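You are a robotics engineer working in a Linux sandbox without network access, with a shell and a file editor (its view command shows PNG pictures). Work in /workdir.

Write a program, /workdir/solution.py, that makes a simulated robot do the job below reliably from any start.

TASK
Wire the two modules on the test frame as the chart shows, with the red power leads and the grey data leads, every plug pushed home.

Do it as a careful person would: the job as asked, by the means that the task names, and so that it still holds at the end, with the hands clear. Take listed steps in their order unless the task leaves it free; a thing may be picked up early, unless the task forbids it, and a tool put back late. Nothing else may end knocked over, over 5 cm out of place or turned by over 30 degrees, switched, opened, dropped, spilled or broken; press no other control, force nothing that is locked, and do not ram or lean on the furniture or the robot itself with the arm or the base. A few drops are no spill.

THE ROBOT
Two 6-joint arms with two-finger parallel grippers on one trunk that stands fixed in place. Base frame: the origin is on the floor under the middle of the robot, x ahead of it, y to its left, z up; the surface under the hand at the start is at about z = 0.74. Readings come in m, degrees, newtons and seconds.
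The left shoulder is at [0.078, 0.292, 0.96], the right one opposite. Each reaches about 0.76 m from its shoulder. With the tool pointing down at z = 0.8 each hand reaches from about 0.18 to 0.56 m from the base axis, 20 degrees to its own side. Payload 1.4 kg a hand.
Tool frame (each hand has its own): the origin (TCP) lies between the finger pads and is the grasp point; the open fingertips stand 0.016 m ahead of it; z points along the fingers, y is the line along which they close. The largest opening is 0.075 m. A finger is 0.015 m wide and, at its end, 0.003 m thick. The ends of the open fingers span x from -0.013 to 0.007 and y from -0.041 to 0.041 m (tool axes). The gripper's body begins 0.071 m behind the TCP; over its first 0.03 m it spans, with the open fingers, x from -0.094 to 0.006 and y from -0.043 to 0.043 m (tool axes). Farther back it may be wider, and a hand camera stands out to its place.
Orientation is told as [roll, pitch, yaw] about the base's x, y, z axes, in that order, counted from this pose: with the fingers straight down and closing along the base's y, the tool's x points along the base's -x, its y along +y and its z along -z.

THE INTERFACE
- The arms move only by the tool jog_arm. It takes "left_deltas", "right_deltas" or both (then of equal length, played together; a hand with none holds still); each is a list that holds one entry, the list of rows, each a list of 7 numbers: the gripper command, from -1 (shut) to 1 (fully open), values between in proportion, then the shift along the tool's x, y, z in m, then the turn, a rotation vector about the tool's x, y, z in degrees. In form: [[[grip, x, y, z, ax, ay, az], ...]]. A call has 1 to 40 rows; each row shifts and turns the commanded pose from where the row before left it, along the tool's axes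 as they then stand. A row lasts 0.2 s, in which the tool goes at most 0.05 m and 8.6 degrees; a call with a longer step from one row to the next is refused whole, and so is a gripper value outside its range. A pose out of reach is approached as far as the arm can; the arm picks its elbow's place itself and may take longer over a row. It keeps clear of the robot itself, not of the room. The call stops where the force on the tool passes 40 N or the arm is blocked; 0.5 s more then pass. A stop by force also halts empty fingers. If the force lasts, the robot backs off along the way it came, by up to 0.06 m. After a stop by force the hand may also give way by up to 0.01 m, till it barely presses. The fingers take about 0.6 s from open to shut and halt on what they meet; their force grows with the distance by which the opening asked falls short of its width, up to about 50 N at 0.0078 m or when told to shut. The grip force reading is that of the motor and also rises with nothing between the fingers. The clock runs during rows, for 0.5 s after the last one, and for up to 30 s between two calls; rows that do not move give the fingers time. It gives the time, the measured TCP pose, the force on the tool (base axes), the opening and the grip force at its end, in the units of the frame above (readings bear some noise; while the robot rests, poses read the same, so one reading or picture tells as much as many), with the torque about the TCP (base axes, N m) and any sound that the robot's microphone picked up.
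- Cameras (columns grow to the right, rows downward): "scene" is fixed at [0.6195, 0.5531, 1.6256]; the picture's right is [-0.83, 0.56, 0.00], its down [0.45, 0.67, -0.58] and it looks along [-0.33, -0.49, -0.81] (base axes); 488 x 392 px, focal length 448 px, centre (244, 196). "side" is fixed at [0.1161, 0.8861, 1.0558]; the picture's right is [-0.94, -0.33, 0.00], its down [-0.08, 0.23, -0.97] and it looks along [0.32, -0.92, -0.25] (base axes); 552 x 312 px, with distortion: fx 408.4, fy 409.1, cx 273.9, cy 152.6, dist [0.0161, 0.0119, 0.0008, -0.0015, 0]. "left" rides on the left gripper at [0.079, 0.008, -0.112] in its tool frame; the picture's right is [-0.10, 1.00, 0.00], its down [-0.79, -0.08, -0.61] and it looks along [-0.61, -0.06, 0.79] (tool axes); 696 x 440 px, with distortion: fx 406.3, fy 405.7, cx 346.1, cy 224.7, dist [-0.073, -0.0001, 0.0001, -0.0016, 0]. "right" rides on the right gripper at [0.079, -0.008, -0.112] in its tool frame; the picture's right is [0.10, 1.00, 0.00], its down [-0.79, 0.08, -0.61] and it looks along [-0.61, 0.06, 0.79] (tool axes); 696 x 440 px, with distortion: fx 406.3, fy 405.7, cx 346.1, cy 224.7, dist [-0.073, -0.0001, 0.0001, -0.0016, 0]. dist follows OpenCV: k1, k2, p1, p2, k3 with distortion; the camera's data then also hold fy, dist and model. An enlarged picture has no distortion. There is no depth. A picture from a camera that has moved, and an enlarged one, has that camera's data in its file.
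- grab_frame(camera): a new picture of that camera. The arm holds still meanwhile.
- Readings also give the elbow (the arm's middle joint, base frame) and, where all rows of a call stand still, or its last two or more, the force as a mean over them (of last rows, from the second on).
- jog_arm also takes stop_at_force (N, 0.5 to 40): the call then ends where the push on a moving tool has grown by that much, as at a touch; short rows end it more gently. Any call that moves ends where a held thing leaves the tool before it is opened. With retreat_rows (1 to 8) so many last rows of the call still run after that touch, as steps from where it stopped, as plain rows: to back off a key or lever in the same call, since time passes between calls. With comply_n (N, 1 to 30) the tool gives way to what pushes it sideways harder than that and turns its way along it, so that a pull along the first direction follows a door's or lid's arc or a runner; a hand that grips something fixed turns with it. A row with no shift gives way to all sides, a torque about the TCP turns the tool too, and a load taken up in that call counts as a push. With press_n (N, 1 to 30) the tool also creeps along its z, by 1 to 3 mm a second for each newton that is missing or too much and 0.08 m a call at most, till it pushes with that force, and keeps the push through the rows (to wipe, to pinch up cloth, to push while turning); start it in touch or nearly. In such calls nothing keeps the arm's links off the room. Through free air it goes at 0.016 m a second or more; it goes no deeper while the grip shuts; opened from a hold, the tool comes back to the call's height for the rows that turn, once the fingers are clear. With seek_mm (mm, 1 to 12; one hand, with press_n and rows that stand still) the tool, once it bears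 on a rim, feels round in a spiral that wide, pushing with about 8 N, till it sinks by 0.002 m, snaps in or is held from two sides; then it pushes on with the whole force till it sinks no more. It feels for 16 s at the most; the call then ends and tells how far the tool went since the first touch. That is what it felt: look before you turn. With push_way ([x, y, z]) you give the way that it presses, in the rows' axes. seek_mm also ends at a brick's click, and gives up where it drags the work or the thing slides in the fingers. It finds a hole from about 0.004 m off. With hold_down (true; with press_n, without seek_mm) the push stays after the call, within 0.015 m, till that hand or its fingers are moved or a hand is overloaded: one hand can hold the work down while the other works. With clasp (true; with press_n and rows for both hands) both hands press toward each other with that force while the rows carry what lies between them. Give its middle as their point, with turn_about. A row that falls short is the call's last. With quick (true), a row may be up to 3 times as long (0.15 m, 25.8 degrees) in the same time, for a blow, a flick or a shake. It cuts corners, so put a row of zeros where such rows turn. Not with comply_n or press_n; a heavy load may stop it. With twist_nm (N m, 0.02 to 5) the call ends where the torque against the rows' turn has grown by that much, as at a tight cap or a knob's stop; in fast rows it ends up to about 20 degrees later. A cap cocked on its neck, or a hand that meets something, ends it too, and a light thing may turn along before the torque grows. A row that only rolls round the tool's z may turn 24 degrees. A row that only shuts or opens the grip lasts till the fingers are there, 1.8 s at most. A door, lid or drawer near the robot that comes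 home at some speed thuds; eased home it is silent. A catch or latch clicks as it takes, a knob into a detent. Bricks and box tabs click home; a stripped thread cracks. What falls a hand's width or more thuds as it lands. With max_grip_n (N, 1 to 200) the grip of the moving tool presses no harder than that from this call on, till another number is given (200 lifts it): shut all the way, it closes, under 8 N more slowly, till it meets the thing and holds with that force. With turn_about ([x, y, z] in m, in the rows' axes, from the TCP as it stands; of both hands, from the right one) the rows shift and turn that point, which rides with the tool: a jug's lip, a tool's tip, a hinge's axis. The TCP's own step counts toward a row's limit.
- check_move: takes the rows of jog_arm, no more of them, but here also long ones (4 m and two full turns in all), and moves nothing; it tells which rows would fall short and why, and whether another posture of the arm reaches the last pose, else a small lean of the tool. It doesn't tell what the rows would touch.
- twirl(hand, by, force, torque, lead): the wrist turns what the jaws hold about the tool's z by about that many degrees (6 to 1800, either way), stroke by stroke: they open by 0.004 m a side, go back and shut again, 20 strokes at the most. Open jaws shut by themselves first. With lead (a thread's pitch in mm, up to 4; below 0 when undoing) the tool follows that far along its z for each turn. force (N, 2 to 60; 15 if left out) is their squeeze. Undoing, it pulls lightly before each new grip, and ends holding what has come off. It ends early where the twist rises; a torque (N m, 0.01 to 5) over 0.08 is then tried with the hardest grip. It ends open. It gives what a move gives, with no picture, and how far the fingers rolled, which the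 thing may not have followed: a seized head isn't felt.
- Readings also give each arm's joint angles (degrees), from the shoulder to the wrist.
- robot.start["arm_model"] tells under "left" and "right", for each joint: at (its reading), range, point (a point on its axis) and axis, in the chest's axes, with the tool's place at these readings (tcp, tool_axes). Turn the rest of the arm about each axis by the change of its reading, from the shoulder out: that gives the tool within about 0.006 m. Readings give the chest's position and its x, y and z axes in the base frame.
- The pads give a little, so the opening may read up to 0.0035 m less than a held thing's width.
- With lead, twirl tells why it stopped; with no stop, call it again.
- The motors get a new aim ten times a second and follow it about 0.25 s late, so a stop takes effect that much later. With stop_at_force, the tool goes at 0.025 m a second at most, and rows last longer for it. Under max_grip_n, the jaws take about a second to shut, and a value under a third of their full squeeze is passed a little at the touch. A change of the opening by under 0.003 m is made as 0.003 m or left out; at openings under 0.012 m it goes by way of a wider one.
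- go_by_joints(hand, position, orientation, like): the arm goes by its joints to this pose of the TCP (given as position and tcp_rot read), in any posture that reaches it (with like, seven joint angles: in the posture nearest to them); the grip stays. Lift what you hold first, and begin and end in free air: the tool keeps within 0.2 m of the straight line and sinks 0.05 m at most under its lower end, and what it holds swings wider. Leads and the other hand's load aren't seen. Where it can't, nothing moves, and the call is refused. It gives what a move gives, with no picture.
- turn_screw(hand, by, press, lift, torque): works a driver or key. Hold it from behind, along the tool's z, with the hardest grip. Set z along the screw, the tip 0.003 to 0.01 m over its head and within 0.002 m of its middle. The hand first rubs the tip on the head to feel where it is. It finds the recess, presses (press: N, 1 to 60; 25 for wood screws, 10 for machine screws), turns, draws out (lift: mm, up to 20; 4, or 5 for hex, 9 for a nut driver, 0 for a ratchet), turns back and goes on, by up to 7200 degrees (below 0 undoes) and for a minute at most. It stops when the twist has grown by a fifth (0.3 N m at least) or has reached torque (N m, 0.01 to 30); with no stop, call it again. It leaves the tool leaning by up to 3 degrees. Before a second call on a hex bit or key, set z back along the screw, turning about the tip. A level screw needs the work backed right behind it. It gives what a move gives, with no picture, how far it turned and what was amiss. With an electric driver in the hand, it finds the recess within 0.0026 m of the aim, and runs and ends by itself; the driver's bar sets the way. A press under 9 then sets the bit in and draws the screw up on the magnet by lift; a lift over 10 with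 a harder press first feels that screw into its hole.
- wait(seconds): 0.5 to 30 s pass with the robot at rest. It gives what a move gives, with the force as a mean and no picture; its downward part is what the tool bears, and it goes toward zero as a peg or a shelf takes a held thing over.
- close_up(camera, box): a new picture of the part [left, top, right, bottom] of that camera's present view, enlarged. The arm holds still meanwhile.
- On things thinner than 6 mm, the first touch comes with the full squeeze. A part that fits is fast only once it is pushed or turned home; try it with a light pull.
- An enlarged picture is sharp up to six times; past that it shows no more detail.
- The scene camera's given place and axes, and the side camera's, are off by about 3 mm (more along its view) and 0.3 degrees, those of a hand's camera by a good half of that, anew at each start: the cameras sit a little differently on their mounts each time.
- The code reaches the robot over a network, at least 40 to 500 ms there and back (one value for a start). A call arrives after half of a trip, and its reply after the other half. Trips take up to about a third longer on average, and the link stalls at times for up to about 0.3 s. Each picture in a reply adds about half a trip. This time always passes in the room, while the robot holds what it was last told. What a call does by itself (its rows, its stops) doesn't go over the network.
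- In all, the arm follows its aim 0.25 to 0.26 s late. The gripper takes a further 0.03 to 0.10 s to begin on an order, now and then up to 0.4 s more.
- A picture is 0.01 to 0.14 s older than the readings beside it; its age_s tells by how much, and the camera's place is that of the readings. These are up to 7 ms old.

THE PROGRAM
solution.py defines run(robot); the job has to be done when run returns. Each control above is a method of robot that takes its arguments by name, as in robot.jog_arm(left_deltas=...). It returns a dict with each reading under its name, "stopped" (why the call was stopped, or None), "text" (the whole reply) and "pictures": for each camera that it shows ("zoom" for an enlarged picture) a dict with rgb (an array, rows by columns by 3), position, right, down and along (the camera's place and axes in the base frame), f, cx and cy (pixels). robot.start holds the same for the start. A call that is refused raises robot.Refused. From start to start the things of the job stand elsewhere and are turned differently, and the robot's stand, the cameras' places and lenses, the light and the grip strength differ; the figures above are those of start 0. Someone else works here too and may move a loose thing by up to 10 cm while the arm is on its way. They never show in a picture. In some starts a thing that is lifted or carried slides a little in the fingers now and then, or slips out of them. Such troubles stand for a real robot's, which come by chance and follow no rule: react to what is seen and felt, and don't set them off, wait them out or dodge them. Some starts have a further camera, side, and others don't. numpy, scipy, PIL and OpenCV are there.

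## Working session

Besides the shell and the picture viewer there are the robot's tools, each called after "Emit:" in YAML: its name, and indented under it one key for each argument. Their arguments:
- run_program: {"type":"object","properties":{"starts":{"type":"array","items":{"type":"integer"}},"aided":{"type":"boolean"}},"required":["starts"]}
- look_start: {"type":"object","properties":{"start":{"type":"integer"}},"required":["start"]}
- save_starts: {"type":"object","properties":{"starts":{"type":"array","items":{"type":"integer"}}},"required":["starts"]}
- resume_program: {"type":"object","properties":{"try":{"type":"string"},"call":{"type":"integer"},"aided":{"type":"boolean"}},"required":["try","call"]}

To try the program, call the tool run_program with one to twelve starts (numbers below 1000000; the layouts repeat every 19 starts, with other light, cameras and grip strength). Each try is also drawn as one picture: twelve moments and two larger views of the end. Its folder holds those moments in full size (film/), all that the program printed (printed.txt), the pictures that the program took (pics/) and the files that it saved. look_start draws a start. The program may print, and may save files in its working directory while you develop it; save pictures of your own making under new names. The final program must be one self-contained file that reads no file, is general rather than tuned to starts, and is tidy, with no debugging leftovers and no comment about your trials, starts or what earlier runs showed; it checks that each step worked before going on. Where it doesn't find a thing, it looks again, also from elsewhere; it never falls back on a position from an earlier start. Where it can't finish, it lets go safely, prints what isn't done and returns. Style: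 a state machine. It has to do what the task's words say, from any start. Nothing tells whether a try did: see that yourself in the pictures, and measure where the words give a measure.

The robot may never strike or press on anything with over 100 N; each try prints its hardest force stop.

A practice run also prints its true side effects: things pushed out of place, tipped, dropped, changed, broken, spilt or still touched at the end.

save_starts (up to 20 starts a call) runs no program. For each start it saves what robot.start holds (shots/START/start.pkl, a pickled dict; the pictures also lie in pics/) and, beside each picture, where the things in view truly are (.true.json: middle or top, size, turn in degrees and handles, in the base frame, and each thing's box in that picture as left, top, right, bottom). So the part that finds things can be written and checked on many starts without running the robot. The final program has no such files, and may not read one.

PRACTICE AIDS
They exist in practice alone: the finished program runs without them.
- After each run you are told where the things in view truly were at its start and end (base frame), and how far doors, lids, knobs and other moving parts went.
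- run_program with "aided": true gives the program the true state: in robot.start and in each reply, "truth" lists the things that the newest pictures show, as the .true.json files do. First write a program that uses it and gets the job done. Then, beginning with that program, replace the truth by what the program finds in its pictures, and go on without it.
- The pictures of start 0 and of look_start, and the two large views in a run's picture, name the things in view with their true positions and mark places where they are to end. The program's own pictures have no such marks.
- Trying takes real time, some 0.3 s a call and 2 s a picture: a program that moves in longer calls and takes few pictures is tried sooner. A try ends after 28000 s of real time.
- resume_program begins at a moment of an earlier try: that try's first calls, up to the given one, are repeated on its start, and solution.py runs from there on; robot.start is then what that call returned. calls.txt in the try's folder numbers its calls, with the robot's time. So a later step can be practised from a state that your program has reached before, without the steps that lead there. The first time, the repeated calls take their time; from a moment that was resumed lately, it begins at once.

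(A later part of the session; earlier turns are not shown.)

View /workdir/w/a.png

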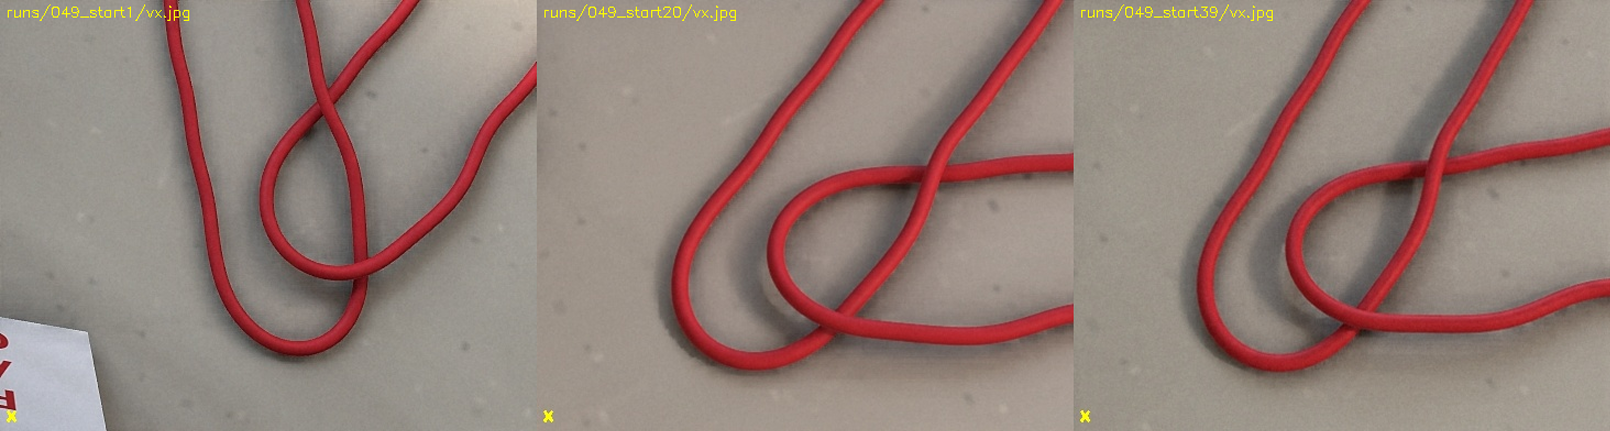

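```bash
cd /workdir; wc -l src/*; cat src/10_base.py src/20_shapes.py src/30_view.py
```

```text
   88 src/10_base.py
  192 src/20_shapes.py
  183 src/30_view.py
  136 src/40_arm.py
   92 src/50_rig.py
   68 src/60_sight.py
  303 src/70_plugs.py
   62 src/80_find.py
  595 src/90_job.py
 1719 total
import functools
import itertools

import cv2
import numpy as np
from scipy.spatial.transform import Rotation

MM = 1e-3
DEG = np.pi / 180
X, Y, Z = np.eye(3)
TABLE_Z = 0.74
HANDS = ("left", "right")
SIDE = {"left": 1, "right": -1}


# ---------------------------------------------------------------- poses (4 x 4 matrices)

def skew(v):
    return np.array([[0, -v[2], v[1]], [v[2], 0, -v[0]], [-v[1], v[0], 0]])


def turn(vector):
    """Rotation matrix of a rotation vector."""
    angle = np.linalg.norm(vector)
    if angle < 1e-12:
        return np.eye(3)
    k = skew(vector / angle)
    return np.eye(3) + np.sin(angle) * k + (1 - np.cos(angle)) * k @ k


def pose(rotation=np.eye(3), place=(0, 0, 0)):
    result = np.eye(4)
    result[:3, :3], result[:3, 3] = rotation, place
    return result


def shift(x, y, z):
    return pose(place=(x, y, z))


def inverse(t):
    return pose(t[:3, :3].T, -t[:3, :3].T @ t[:3, 3])


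def apply(t, points):
    return np.asarray(points) @ t[:3, :3].T + t[:3, 3]


def from_step(step):
    """Pose of a step: a rotation vector, then a shift."""
    return pose(turn(step[:3]), step[3:])


def step_between(a, b):
    """The step from pose a to pose b, in a's axes."""
    t = inverse(a) @ b
    return np.r_[Rotation.from_matrix(t[:3, :3]).as_rotvec(), t[:3, 3]]


def gap(a, b):
    """Distance and angle between two poses."""
    step = step_between(a, b)
    return np.linalg.norm(step[3:]), np.linalg.norm(step[:3])


def adjoint(t):
    """Carries small steps from the axes of t to those that t is given in."""
    r = t[:3, :3]
    return np.block([[r, np.zeros((3, 3))], [skew(t[:3, 3]) @ r, r]])


def between(a, b, part):
    return a @ from_step(step_between(a, b) * part)


def spread(degrees, millimetres):
    """Covariance of a step with these standard deviations."""
    return np.diag(np.r_[np.ones(3) * degrees * DEG, np.ones(3) * millimetres * MM] ** 2)


def unit(vectors):
    return vectors / (np.linalg.norm(vectors, axis=-1, keepdims=True) + 1e-12)


def tool_axes(roll, pitch, yaw):
    return Rotation.from_euler("xyz", [roll, pitch, yaw], degrees=True).as_matrix() @ np.diag([-1.0, 1, -1])


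# ---------------------------------------------------------------- the things' shapes (mm)

# The test frame's axes: origin on the table under the middle of the near row of sockets,
# x towards the modules, y to the left.
BOXES = {  # x from, x to, y from, y to, top
    "supply": (-40, 22, -5, 155, 40),
    "sender": (-40, 22, -152.5, -37.5, 34),
    "blue": (60, 122, 7, 157, 36),
    "green": (60, 122, -157, -7, 36),
}
PLATE = (-57, 205, -168, 168, 6)
PANELS = (122, 198, -157, 157, 20)
PLATFORM = (-300, 152, -450, 450, 112)  # the robot's own, so in the base's axes
SOCKETS = {  # kind, place
    "A": ("power", (0, 123, 40)),
    "B": ("power", (0, 75, 40)),
    "C": ("power", (0, 27, 40)),
    "X": ("data", (0, -69, 34)),
    "Y": ("data", (0, -121, 34)),
    "blue IN": ("data", (100, 130, 36)),
    "blue 5 V": ("power", (100, 82, 36)),
    "blue OUT": ("data", (100, 34, 36)),
    "green IN": ("data", (100, -34, 36)),
    "green 5 V": ("power", (100, -82, 36)),
    "green OUT": ("data", (100, -130, 36)),
}
# A plug's axes: origin in the middle of its body, y across its width, z along its nose.
BODY = {"power": np.array([6.5, 10, 12]), "data": np.array([6.5, 13, 12])}  # half sizes
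NOSE = {"power": np.array([3.25, 7, 4]), "data": np.array([3.0, 10, 4])}
NOSE_MIDDLE = np.array([0, 0, 16])
BODY_ROUNDING, NOSE_ROUNDING = 1.25, 0.35
BOOT_RADII, BOOT_LENGTH = (4.5, 3.0), 10


def edge_points(start, end, outward, contrast, weight, spacing):
    """Points along an edge. Columns: place (m), direction, outward normal, contrast, weight.

    The contrast is 1 where the outer side is brighter, -1 where it is darker, 0 if unknown.
    """
    start, end = np.array(start, float), np.array(end, float)
    count = max(2, round(np.linalg.norm(end - start) / spacing))
    places = start + np.outer((np.arange(count) + 0.5) / count, end - start)
    return np.c_[places * MM, np.tile([*unit(end - start), *outward, contrast, weight], (count, 1))]


def rectangle_points(x0, x1, y0, y1, z, contrast, weight, corner, spacing):
    sides = [((x0, y0 + corner), (x0, y1 - corner), -X), ((x1, y0 + corner), (x1, y1 - corner), X),
             ((x0 + corner, y0), (x1 - corner, y0), -Y), ((x0 + corner, y1), (x1 - corner, y1), Y)]
    return np.vstack([edge_points((*a, z), (*b, z), out, contrast, weight, spacing) for a, b, out in sides])


def frame_outline():
    parts = []
    for kind, (x, y, z) in SOCKETS.values():
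        if kind == "power":
            parts.append(rectangle_points(x - 9.05, x + 9.05, y - 12.05, y + 12.05, z, -1, 1, 2, 4))
            parts.append(rectangle_points(x - 3.7, x + 3.7, y - 7.6, y + 7.6, z, 1, 0.3, 1, 4))
        else:
            parts.append(rectangle_points(x - 9, x + 9, y - 15, y + 15, z, 1 if x == 0 else 0, 1, 2, 4))
            parts.append(rectangle_points(x - 3.2, x + 3.2, y - 10.3, y + 10.3, z, 1, 0.3, 1, 4))
    for x0, x1, y0, y1, z in BOXES.values():
        parts.append(rectangle_points(x0, x1 - 0.6, y0 + 0.3, y1 - 0.3, z, 0, 0.15, 4, 9))
    plate = rectangle_points(*PLATE, 1, 0.15, 4, 9)
    return np.vstack(parts + [plate[plate[:, 0] < 0.1]])


FRAME_OUTLINE = frame_outline()


def finger_outline(opening):
    """Edges of both finger tips as the hand's camera sees them, in the tool's axes."""
    corners = [((-16.8, 0.4, 5.2), (-7.7, 0.4, 15.1), -Y), ((-4.9, 0.3, 16.3), (2.1, 0.3, 16.5), -Y),
               ((5.4, 0.5, 15.0), (5.8, 2.5, 15.3), Z), ((5.0, 3.7, 12.7), (4.1, 8.5, -10.5), Y),
               ((4.8, 9.7, -14.8), (5.4, 14.2, -27.2), Y)]
    parts = []
    for side in (-1, 1):
        for a, b, outward in corners:
            ends = [(np.array(p) + (0, opening / 2 / MM, 0)) * (1, side, 1) for p in (a, b)]
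            parts.append(edge_points(*ends, outward * (1, side, 1), 0, 1, 1.5))
    return np.vstack(parts)


def hidden_by_box(eye, points, low, high):
    """For each point, whether the box lies between it and the eye."""
    sight = points - eye
    sight[np.abs(sight) < 1e-9] = 1e-9
    a, b = (low - eye) / sight, (high - eye) / sight
    enters, leaves = np.minimum(a, b).max(-1), np.maximum(a, b).min(-1)
    return (enters < leaves) & (enters < 1) & (leaves > 0)


def box_edges(middle, half, rounding, spacing):
    """Points on a rounded box's twelve edges, with their directions and their two faces' normals."""
    rows, inner = [], half - rounding
    for axis, u, v in itertools.product(range(3), (-1, 1), (-1, 1)):
        along, first, second = np.eye(3)[axis], u * np.eye(3)[axis - 1], v * np.eye(3)[axis - 2]
        count = max(2, round(2 * inner[axis] / spacing))
        for s in ((np.arange(count) + 0.5) / count * 2 - 1) * (inner[axis] - 0.4):
            rows.append([middle + s * along + (first + second) * inner, along, first, second])
    return np.array(rows)


def box_outline(edges, rounding, eye):
    """The edges of a rounded box that face the eye: place, direction, normal, and whether on its rim."""
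    places, along, first, second = edges.transpose(1, 0, 2)
    facing = [((eye - places) * face).sum(1) for face in (first, second)]
    rim = facing[0] * facing[1] <= 0
    normal = unit(np.cross(places - eye, along))
    normal *= np.sign((normal * (first + second)).sum(1) + 1e-9)[:, None]
    places = places + rounding * np.where(rim[:, None], normal, unit(first + second))
    crease = np.minimum(*facing) > 0.2 * np.linalg.norm(eye)
    return np.c_[places, along, normal, rim][rim | crease]


def boot_outline(eye):
    """The sides of the cable's boot and the far half of its foot, as box_outline gives them."""
    toward = unit(eye * (1, 1, 0))
    side, rows = np.cross(Z, toward), []
    for sign, part in itertools.product((-1, 1), np.linspace(0.1, 0.9, 7)):
        radius = BOOT_RADII[0] + part * (BOOT_RADII[1] - BOOT_RADII[0])
        rows.append([*(sign * radius * side - Z * (12 + part * BOOT_LENGTH)), *Z, *(sign * side), 1])
    if eye[2] < -0.25 * np.linalg.norm(eye):
        for angle in np.linspace(-1.1, 1.1, 7):
            outward = np.cos(angle) * toward + np.sin(angle) * side
            rows.append([*(BOOT_RADII[0] * outward - Z * 12), *np.cross(Z, outward), *outward, 1])
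    return np.array(rows)


def box_corners(x0, x1, y0, y1, z0, z1):
    return np.array(list(itertools.product((x0, x1), (y0, y1), (z0, z1))), float) * MM


class Shape:
    """A plug's shape. Edgewise, it is turned a quarter round its nose, so that y lies across its thickness."""

    def __init__(self, kind, edgewise):
        order = [1, 0, 2] if edgewise else [0, 1, 2]
        self.kind, self.edgewise = kind, edgewise
        self.body, self.nose = BODY[kind][order], NOSE[kind][order]
        self.width = 2 * self.body[1] * MM
        self.hinge = self.body * (1, 0, -1) * MM  # the corner about which it turns in a light grip
        self.body_edges = box_edges(np.zeros(3), self.body, BODY_ROUNDING, 1.3)
        self.nose_edges = box_edges(NOSE_MIDDLE, self.nose, NOSE_ROUNDING, 1.3)
        signs = box_corners(-1, 1, -1, 1, -1, 1)
        self.hulls = [signs * self.body, signs * self.nose + NOSE_MIDDLE * MM, box_corners(-4, 4, -4, 4, -22, -12)]
        self.corners = np.vstack(self.hulls[:2])
        self.skin = np.vstack([self.corners, self.body_edges[::4, 0] * MM])

    def outline(self, eye, contrast=0):
        """The plug's edges as seen from a point given in its own axes; the contrast is that of its rim."""
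        eye, body, nose = eye / MM, self.body, self.nose
        shell = box_outline(self.body_edges, BODY_ROUNDING, eye)
        shell = shell[~hidden_by_box(eye, shell[:, :3], np.array([-4, -4, -24]), np.array([4, 4, -12.5]))]
        shell = shell[~hidden_by_box(eye, shell[:, :3], NOSE_MIDDLE - nose, NOSE_MIDDLE + nose)]
        tip = box_outline(self.nose_edges, NOSE_ROUNDING, eye)
        rest = np.vstack([tip[tip[:, 2] > 13], boot_outline(eye)])
        points = np.vstack([shell, rest[~hidden_by_box(eye, rest[:, :3], 0.3 - body, body - 0.3)]])
        rim = points[:, 9]
        return np.c_[points[:, :3] * MM, points[:, 3:9], contrast * rim * (points[:, 2] > -11.9), 0.25 + 0.75 * rim]


SHAPES = {(kind, edgewise): Shape(kind, edgewise) for kind in BODY for edgewise in (False, True)}

# The hand, in the tool's axes. A finger is given by levels: z, x from, x to, thickness.
FINGER = np.array([(16, -6, 5, 3.2), (5, -16.8, 5.2, 5.7), (-10, -26, 5.5, 9), (-28, -45, 6, 15), (-53, -93, 7, 38),
                   (-72, -94, 7, 42)])
PALM, CAMERA, WRIST = (-94, 8, -85, 85, -95, -68), (52, 106, -30, 30, -140, -92), (-82, -4, -40, 40, -240, -95)


def finger_level(level, opening, side):
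    z, back, front, thickness = level * MM
    return np.array([(x, side * (opening / 2 + out), z) for x in (back, front) for out in (0, thickness)])


def gripper_hulls(opening):
    """Convex parts of the fingers and the palm."""
    return [box_corners(*PALM)] + [np.vstack([finger_level(level, opening, side) for level in pair])
                                   for side in (-1, 1) for pair in zip(FINGER, FINGER[1:])]


@functools.lru_cache
def hand_points(opening):
    """Points all over the hand, close enough together to stand for it."""
    points = []
    for z, side in itertools.product(np.arange(16, -72, -2.0), (-1, 1)):
        level = np.array([np.interp(-z, -FINGER[:, 0], column) for column in FINGER.T])
        a, b, c, d = finger_level(level, opening, side)
        points += [np.linspace(a, b, 4), np.linspace(b, d, 9), c[None]]
    for x0, x1, y0, y1, z0, z1 in (PALM, CAMERA, WRIST):
        grid = itertools.product(np.linspace(x0, x1, 7), np.linspace(y0, y1, 9), np.linspace(z0, z1, 4))
        points.append(np.array(list(grid)) * MM)
    return np.vstack(points)
# ---------------------------------------------------------------- pictures and edge fitting

def given_camera_pose(picture):
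    u, _, vt = np.linalg.svd(np.array([picture["right"], picture["down"], picture["along"]], float).T)
    return pose(u @ vt, picture["position"])


def sample(image, pixels):
    """Interpolates an image at an array of pixel places."""
    grid = (pixels - 0.5).astype(np.float32).reshape(len(pixels), -1, 2)
    values = cv2.remap(image, grid[..., 0], grid[..., 1], cv2.INTER_LINEAR, borderMode=cv2.BORDER_REPLICATE)
    return values.reshape(pixels.shape[:-1] + image.shape[2:])


class View:
    """A picture with its lens and the best known pose of its camera."""

    def __init__(self, picture, camera_pose=None):
        self.rgb = np.asarray(picture["rgb"], np.float32)
        self.height, self.width = self.rgb.shape[:2]
        self.pose = given_camera_pose(picture) if camera_pose is None else camera_pose
        self.focal = np.array([picture["f"], picture.get("fy", picture["f"])], float)
        self.centre = np.array([picture["cx"], picture["cy"]], float)
        self.distortion = np.array(picture.get("dist", np.zeros(5)), float)
        self.blocked = np.zeros((self.height, self.width), np.float32)

    @property
    def eye(self):
        return self.pose[:3, 3]

    def depth(self, points):
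        return (np.asarray(points) - self.eye) @ self.pose[:3, 2]

    def project(self, points):
        local = (np.asarray(points) - self.eye) @ self.pose[:3, :3]
        flat = local[..., :2] / np.maximum(local[..., 2:], 1e-3)
        if self.distortion.any():
            k1, k2, p1, p2, k3 = self.distortion
            x, y = flat[..., 0], flat[..., 1]
            r = np.minimum(x * x + y * y, 2.0)
            gain = 1 + r * (k1 + r * (k2 + r * k3))
            flat = np.stack([x * gain + 2 * p1 * x * y + p2 * (r + 2 * x * x),
                             y * gain + 2 * p2 * x * y + p1 * (r + 2 * y * y)], -1)
        return flat * self.focal + self.centre

    def rays(self, pixels):
        lens = np.array([[self.focal[0], 0, self.centre[0]], [0, self.focal[1], self.centre[1]], [0, 0, 1]])
        flat = cv2.undistortPoints(np.array(pixels, float).reshape(-1, 1, 2), lens, self.distortion)[:, 0]
        return unit(np.c_[flat, np.ones(len(flat))] @ self.pose[:3, :3].T)

    def shows(self, points, margin=2):
        """Which points lie in the picture and clear of what is known to block it."""
        pixels = self.project(points)
        inside = (pixels > margin).all(-1) & (pixels < (self.width - margin, self.height - margin)).all(-1)
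        if self.eye[0] < PLATFORM[1] * MM:
            inside &= ~hidden_by_box(self.eye, points, *(box_corners(*PLATFORM[:4], 0, PLATFORM[4])[::7] + TABLE_Z * Z))
        return inside & (self.depth(points) > 0.03) & (sample(self.blocked, pixels) < 0.5)

    def block(self, points, margin=0):
        """Marks the convex hull of these points as not to be looked at."""
        hull = cv2.convexHull(np.clip(self.project(points), -9000, 9000).astype(np.int32))
        cv2.fillConvexPoly(self.blocked, hull, 1.0)
        if margin:
            cv2.polylines(self.blocked, [hull], True, 1.0, int(2 * margin))

    def box_round(self, points):
        """A part of the picture, of the picture's shape, that holds these points."""
        pixels, size = self.project(points), np.array([self.width, self.height])
        half = size / 2 * np.clip((np.ptp(pixels, axis=0) / size).max(), 1 / 6, 1)
        middle = np.clip((pixels.min(0) + pixels.max(0)) / 2, half, size - half)
        return [round(float(value)) for value in (*(middle - half), *(middle + half))]

    def from_above(self, low, high, z, step):
        """The picture laid on a level rectangle (rows along x), which cells it shows, and their places."""
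        x, y = np.meshgrid(*(np.arange(a, b, step) for a, b in zip(low, high)), indexing="ij")
        places = np.dstack([x, y, np.full_like(x, z)])
        return sample(self.rgb, self.project(places)), self.shows(places), places

    def outline_in_picture(self, outline, where):
        """The outline's shown points, their pixels, and their normals and tangents (per mm) there."""
        outline = outline[self.shows(apply(where, outline[:, :3]))]
        pixels = self.project(apply(where, outline[:, :3]))
        tangents = self.project(apply(where, outline[:, :3] + outline[:, 3:6] * MM)) - pixels
        outward = self.project(apply(where, outline[:, :3] + outline[:, 6:9] * MM)) - pixels
        normals = unit(tangents[:, ::-1] * (-1, 1))
        return outline, pixels, normals * np.sign((normals * outward).sum(1))[:, None], tangents

    def find_edges(self, pixels, normals, tangents, contrast, reach):
        """Offset along each normal to the likeliest edge within reach, and whether there is one."""
        offsets = np.arange(-reach - 1.5, reach + 1.51, 0.5)
        sideways = np.linspace(-0.8, 0.8, 7)
        grid = (pixels[:, None, None] + offsets[:, None, None] * normals[:, None, None]
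                + sideways[:, None] * tangents[:, None, None])
        profile = sample(self.rgb, grid).mean(2)
        profile = (profile[:, :-2] + profile[:, 1:-1] + profile[:, 2:]) / 3
        slope, offsets = profile[:, 4:] - profile[:, :-4], offsets[3:-3]
        strength = np.linalg.norm(slope, axis=2) * (contrast[:, None] * slope.sum(2) >= 0)
        peak = (strength[:, 1:-1] >= strength[:, :-2]) & (strength[:, 1:-1] > strength[:, 2:])
        score = peak * np.sqrt(strength[:, 1:-1]) * np.exp(-(offsets[1:-1] / reach) ** 2)
        rows, best = np.arange(len(pixels)), score.argmax(1) + 1
        before, top, after = (strength[rows, best + k] for k in (-1, 0, 1))
        fine = 0.25 * (before - after) / np.minimum(before - 2 * top + after, -1e-6)
        found = (score.max(1) > 0) & (top > 2.5 + 0.03 * profile[rows, best + 2].mean(1))
        return offsets[best] + np.clip(fine, -0.5, 0.5), found


class Fit:
    """The pose at which an outline lies best on a view's edges, given a start and its covariance.

    outline(eye) gives the edge points for an eye in the thing's axes. information and pull
    describe what the picture alone says about a step from that pose; support is the share
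    of the shown edge that was found, and amount its weight.
    """

    def __init__(self, view, outline, start, covariance, reaches, expected=None, noise=1.0):
        expected = start if expected is None else expected
        prior = np.linalg.inv(covariance)
        self.pose, self.information, self.pull = start, np.zeros((6, 6)), np.zeros(6)
        self.support = self.amount = 0.0
        for reach in reaches:
            points = outline(apply(inverse(self.pose), view.eye))
            if view.shows(apply(self.pose, points[:, :3])).sum() < 8:
                self.support = self.amount = 0.0
                return
            points, pixels, normals, tangents = view.outline_in_picture(points, self.pose)
            offsets, found = view.find_edges(pixels, normals, tangents, points[:, 9], reach)
            targets = pixels + offsets[:, None] * normals
            places, width = points[:, :3], max(0.7, reach / 3)
            for _ in range(3):
                pixels = view.project(apply(self.pose, places))
                errors = ((targets - pixels) * normals).sum(1)
                slopes = np.stack([((view.project(apply(self.pose, places + 1e-5 * axis)) - pixels)
                                    * normals).sum(1) / 1e-5 for axis in np.eye(3)], 1)
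                jacobian = np.c_[np.cross(places, slopes), slopes]
                weights = found * points[:, 10] / (1 + (errors / width) ** 2) ** 2 / noise ** 2
                self.information = jacobian.T @ (jacobian * weights[:, None])
                self.pull = jacobian.T @ (weights * errors)
                step = np.linalg.solve(self.information + prior,
                                       self.pull + prior @ step_between(self.pose, expected))
                self.pose = self.pose @ from_step(step)
                self.pull = self.pull - self.information @ step
            self.points, self.agrees = points, found & (np.abs(errors) < 1.3 * width)
            self.amount = (self.agrees * points[:, 10]).sum()
            self.support = self.amount / points[:, 10].sum()
        self.covariance = np.linalg.inv(self.information + prior)


def edge_maps(view, blur, margin):
    """For each of twelve directions, how much of a clean edge across it each pixel shows (0 to 1)."""
    level = cv2.GaussianBlur(np.log(view.rgb + 12), (0, 0), blur)
    grey = level.mean(2, keepdims=True)
    level = np.dstack([grey, (level - grey) * 1.5])
    gx, gy = (cv2.Sobel(level, -1, *order) * blur / 3.2 for order in ((1, 0), (0, 1)))
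    xx, yy, xy = (gx * gx).sum(2), (gy * gy).sum(2), (gx * gy).sum(2)
    size = np.sqrt(xx + yy) + 1e-6
    weight = np.minimum(size / 0.25, 1) ** 0.7 * (1 - view.blocked) / size ** 2
    maps = [np.maximum(weight * ((xx - yy) * np.cos(angle) + 2 * xy * np.sin(angle) - 0.3 * size ** 2) / 0.7, 0)
            for angle in np.arange(12) * np.pi / 6]
    return np.pad(np.array(maps, np.float32), ((0, 0), (margin, margin), (margin, margin)))


def best_slide(view, outline, candidates, reach, blur, count=1):
    """Slides the outline, at each candidate pose, over the picture; gives the best (score, pose) pairs."""
    margin, stride = int(reach) + 2, max(1, int(blur * 1.2))
    maps = edge_maps(view, blur, margin)
    line = np.arange(-(int(reach) // stride), int(reach) // stride + 1) * stride
    slides = np.stack(np.meshgrid(line, line), -1).reshape(-1, 2)
    jumps, results = slides @ (1, maps.shape[2]), []
    for where in candidates:
        points = outline(apply(inverse(where), view.eye))
        points = points[points[:, 10] > 0.2]
        if view.shows(apply(where, points[:, :3])).sum() < 8:
            continue
        points, pixels, normals, _ = view.outline_in_picture(points, where)
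        thin = slice(None, None, 1 + len(points) // 200)
        weights, pixels, normals = points[thin, 10].astype(np.float32), pixels[thin], normals[thin]
        layers = np.round(np.arctan2(normals[:, 1], normals[:, 0]) * 12 / np.pi).astype(int) % 12
        at = np.ravel_multi_index((layers, *(pixels.astype(int) + margin).T[::-1]), maps.shape)
        scores = maps.ravel()[at + jumps[:, None]] @ weights / (weights.sum() + 10)
        best = scores.argmax()
        swing = turn(np.cross(*view.rays([pixels.mean(0), pixels.mean(0) + slides[best]])))
        results.append((scores[best], pose(swing, view.eye - swing @ view.eye) @ where))
    return sorted(results, key=lambda result: -result[0])[:count]
```

```bash
cd /workdir; cat src/40_arm.py src/50_rig.py
```

```text
# ---------------------------------------------------------------- the arms

class Arm:
    """An arm's kinematics, and the errors of its readings as learnt from pictures of the test frame.

    The errors are: joint offsets (6), sag of the joints under the hand's weight (6), a step
    of the arm's base (6) and a step of the hand (6).
    """

    JOINTS = [0, 1, 3, 4, 5, 6]
    ERROR_SPREAD = np.r_[np.array([2, 2, 2, 4, 3, 3]) * DEG, np.array([0.01, 3, 3, 12, 3, 3]) * DEG,
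                         np.full(3, 0.7 * DEG), np.full(3, 16 * MM), np.full(3, 0.25 * DEG), np.full(3, 4 * MM)]
    UNEXPLAINED = spread(0.12, 0.35)
    STIFFNESS = np.array([400, 350, 350, 15, 12.5, 12.5])  # of the joints, N m a radian
    LEAST_BEND = 42 * DEG  # of the elbow; a straighter arm doesn't follow its commands
    FLEX = 1 / 6000  # of the links, m a newton

    def __init__(self, hand, start):
        model = start["arm_model"][hand]
        chest = pose(np.array(start["chest axes"], float).T, start["chest position"])
        self.hand, self.grip = hand, 1.0
        self.rest = np.array(model["at"])[self.JOINTS] * DEG
        self.limits = np.array(model["range"])[self.JOINTS] * DEG
        self.limits[2, 0] = self.LEAST_BEND
        self.pivots = apply(chest, np.array(model["point"])[self.JOINTS])
        self.axes = unit(np.array(model["axis"], float)[self.JOINTS]) @ chest[:3, :3].T
        self.update(start)
        self.rest_pose = self.command = self.reading
        self.lens = start["pictures"][hand]
        self.given_mount = inverse(self.reading) @ given_camera_pose(self.lens)
        self.mount = self.given_mount
        self.errors, self.covariance = np.zeros(24), np.diag(self.ERROR_SPREAD ** 2)
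        self.sightings = []

    def update(self, reply):
        name = self.hand
        self.reading = pose(tool_axes(*reply[name + "_tcp_rot"]), reply[name + "_position"])
        self.joints = np.array(reply[name + "_joint angles"])[self.JOINTS] * DEG
        self.opening = reply[name + "_opening"]
        self.force = np.array(reply[name + "_ft_force"])

    def chain(self, joints):
        """The tool's pose as it would read at these joint angles, and the joints' pivots and axes."""
        rotation, offset, pivots, axes = np.eye(3), np.zeros(3), [], []
        for pivot, axis, angle in zip(self.pivots, self.axes, joints - self.rest):
            pivots.append(rotation @ pivot + offset)
            axes.append(rotation @ axis)
            swing = turn(axes[-1] * angle)
            rotation, offset = swing @ rotation, swing @ (offset - pivots[-1]) + pivots[-1]
        return pose(rotation, offset) @ self.rest_pose, np.array(pivots), np.array(axes)

    def camera_at(self, joints, reading):
        """The camera's true pose at a reading, and how a step of it (base axes) depends on the errors."""
        plain, pivots, axes = self.chain(joints)
        weights = [(apply(plain, (-0.045, 0, -0.11)), 1.0, 6), (pivots[3], 0.7, 3), (pivots[2], 0.8, 2)]
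        torques = sum(mass * (np.cross(at - pivots, -Z) * axes).sum(1) * (np.arange(6) < carriers)
                      for at, mass, carriers in weights)
        torques[1:3] -= (0.6, 0.35)
        bent, pivots, axes = self.chain(joints + self.errors[:6] + self.errors[6:12] * torques)
        hand = from_step(self.errors[12:18]) @ bent @ inverse(plain) @ reading @ from_step(self.errors[18:])
        by_joint = np.c_[axes, np.cross(pivots, axes)].T
        return hand @ self.given_mount, np.hstack([by_joint, by_joint * torques, np.eye(6), adjoint(hand)])

    def tool_at(self, joints, reading):
        return self.camera_at(joints, reading)[0] @ inverse(self.mount)

    @property
    def tool(self):
        return self.tool_at(self.joints, self.reading)

    @property
    def camera(self):
        return self.camera_at(self.joints, self.reading)[0]

    def doubt(self, thing):
        """Covariance of a fixed thing's pose, in its own axes, as this arm's camera would see it."""
        camera, jacobian = self.camera_at(self.joints, self.reading)
        jacobian, own = adjoint(inverse(thing)) @ jacobian, adjoint(inverse(thing) @ camera)
        return jacobian @ self.covariance @ jacobian.T + 4 * own @ self.UNEXPLAINED @ own.T

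    def learn(self, view, fit, frame):
        """Refits the errors with one more sighting of the test frame."""
        seen = inverse(view.pose) @ fit.pose
        own = adjoint(inverse(seen))
        soften = np.linalg.inv(np.eye(6) + fit.information @ own @ self.UNEXPLAINED @ own.T)
        self.sightings.append((self.joints, self.reading, seen, soften @ fit.information, soften @ fit.pull))
        for _ in range(3 if len(self.sightings) < 6 else 1):
            information, pull = np.diag(self.ERROR_SPREAD ** -2), -self.errors / self.ERROR_SPREAD ** 2
            for joints, reading, seen, weight, offset in self.sightings:
                camera, jacobian = self.camera_at(joints, reading)
                jacobian = adjoint(inverse(frame)) @ jacobian
                information += jacobian.T @ weight @ jacobian
                pull += jacobian.T @ (weight @ step_between(camera @ seen, frame) - offset)
            self.covariance = np.linalg.inv(information)
            self.errors = self.errors + self.covariance @ pull

    def wind_up(self, force, point):
        """How the command has to move (base axes) for the soft joints to press with a force at a point of the hand."""
        plain, pivots, axes = self.chain(self.joints)
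        torques = np.cross(axes, apply(plain, point) - pivots) @ force
        return pose(place=force * self.FLEX) @ self.chain(self.joints + torques / self.STIFFNESS)[0] @ inverse(plain)

    def solve(self, reading, joints):
        """Joint angles for a reading, and their least margin to a limit (negative: out of reach)."""
        for _ in range(30):
            now, pivots, axes = self.chain(joints)
            step = step_between(now, reading)
            error = np.r_[0.2 * now[:3, :3] @ step[:3], now[:3, :3] @ step[3:]]
            if np.linalg.norm(error) < 2e-4:
                return joints, np.minimum(joints - self.limits[:, 0], self.limits[:, 1] - joints).min()
            jacobian = np.c_[0.2 * axes, np.cross(axes, now[:3, 3] - pivots)].T
            change = np.linalg.solve(jacobian.T @ jacobian + 2e-5 * np.eye(6), jacobian.T @ error)
            joints = joints + change * min(1, 0.4 / np.abs(change).max())
        return joints, -1.0

    def aim(self, tool, joints=None):
        """The reading, joint angles and joint margin at which the tool truly has this pose."""
        joints, reading = self.rest if joints is None else joints, tool
        for _ in range(3):
            reading = reading @ inverse(self.tool_at(joints, reading)) @ tool
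            joints, margin = self.solve(reading, joints)
        return reading, joints, margin

    def eased(self, reading, joints):
        """The reading, its joint angles and margin, leaning outward where the arm or the wrist needs it."""
        for _ in range(10):
            found, margin = self.solve(reading, joints)
            stretched = margin == -1 or found[2] < self.LEAST_BEND + DEG
            excess = 4 * DEG if stretched else found[3] - (self.limits[3, 1] - 1.5 * DEG)
            if excess < 0:
                break
            axis = unit(np.cross(reading[:3, 3] - self.pivots[0], Z))
            reading = pose(turn(axis * (excess + 0.3 * DEG)) @ reading[:3, :3], reading[:3, 3])
        return reading, found, margin


# ---------------------------------------------------------------- moving and looking

STILL = np.zeros(6)


class Rig:
    """The robot's controls, in terms of true poses."""

    def __init__(self, robot):
        self.robot = robot
        self.arms = {hand: Arm(hand, robot.start) for hand in HANDS}
        self.heard = ""

    def other(self, arm):
        return self.arms[HANDS[arm.hand == "left"]]

    def jog(self, arm, steps, **options):
        """Plays the steps, in as many calls as it takes; gives why they were stopped, or None."""
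        for first in range(0, len(steps), 40):
            rows = [[arm.grip, *map(float, step[3:]), *map(float, step[:3] / DEG)] for step in steps[first:first + 40]]
            reply = self.robot.jog_arm(**{arm.hand + "_deltas": [rows]}, **options)
            self.heard += str(reply.get("heard") or "")
            for each in self.arms.values():
                each.update(reply)
            arm.command = functools.reduce(np.matmul, map(from_step, steps[first:first + 40]), arm.command)
            if reply["stopped"]:
                arm.command = arm.reading
                return reply["stopped"]
        return None

    def follow(self, arm, readings, stride, swing, **options):
        """Goes from the first of these readings through the others, by at most stride (m) and swing a row."""
        steps = []
        for here, there in zip(readings, readings[1:]):
            distance, angle = gap(here, there)
            count = int(max(1, np.ceil(distance / stride), np.ceil(angle / swing)))
            stations = [between(here, there, k / count) for k in range(count + 1)]
            steps += [step_between(a, b) for a, b in zip(stations, stations[1:])]
        return self.jog(arm, steps, **options)

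    def move(self, arm, *tools, stride=0.01, swing=5 * DEG, **options):
        """Takes the tool through these poses on straight lines."""
        readings, joints = [arm.reading], arm.joints
        for tool in tools:
            reading, joints, _ = arm.eased(arm.aim(tool, joints)[0], joints)
            readings.append(reading)
        return self.follow(arm, readings, stride, swing, **options)

    def sweep(self, arm, *tools, stride=0.03, **options):
        """Takes the tool through these poses, turning the joints evenly in between."""
        readings, joints = [arm.reading], arm.joints
        for tool in tools:
            reading, goal, margin = arm.eased(arm.aim(tool)[0], arm.rest)
            if margin < 0:
                return "out of reach"
            distance, angle = gap(readings[-1], reading)
            count = int(max(1, np.ceil(1.15 * distance / stride), np.ceil(np.abs(goal - joints).max() / (7 * DEG)),
                            np.ceil(angle / (7 * DEG))))
            readings += [arm.chain(joints + (goal - joints) * k / count)[0] for k in range(1, count + 1)]
            joints = goal
        return self.follow(arm, readings, 0.048, 8.4 * DEG, **options)

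    def press(self, arm, point, way, force):
        """Goes down by the way, presses straight down with a point of the hand, and lets up again."""
        arm.command = arm.reading
        lowered = shift(0, 0, -way) @ arm.reading
        ramp = [arm.wind_up(-Z * force * part, point) @ lowered for part in np.linspace(0, 1, 9)]
        descent = [between(arm.reading, lowered, part) for part in (0, 0.25, 0.5, 0.75)]
        if not self.follow(arm, descent + ramp, 0.02, 5 * DEG):
            self.follow(arm, [arm.command, arm.reading], 0.012, 3 * DEG)

    def set_opening(self, arm, opening, **options):
        arm.grip = float(np.clip(opening / 0.0375 - 1, -1, 1))
        return self.jog(arm, [STILL] * 3, **options)

    def picture(self, camera, box=None):
        if box is None:
            return self.robot.grab_frame(camera=camera)["pictures"][camera]
        return self.robot.close_up(camera=camera, box=box)["pictures"]["zoom"]

    def look(self, arm, points=None, blocking=True):
        """A view from this arm's camera, enlarged to the given points."""
        box = None if points is None else View(arm.lens, arm.camera).box_round(points)
        picture = self.picture(arm.hand, box)
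        arm.reading = given_camera_pose(picture) @ inverse(arm.given_mount)
        view = View(picture, arm.camera)
        if blocking:
            for hull in gripper_hulls(arm.opening):
                view.block(apply(arm.tool, hull), 3)
        return view
```

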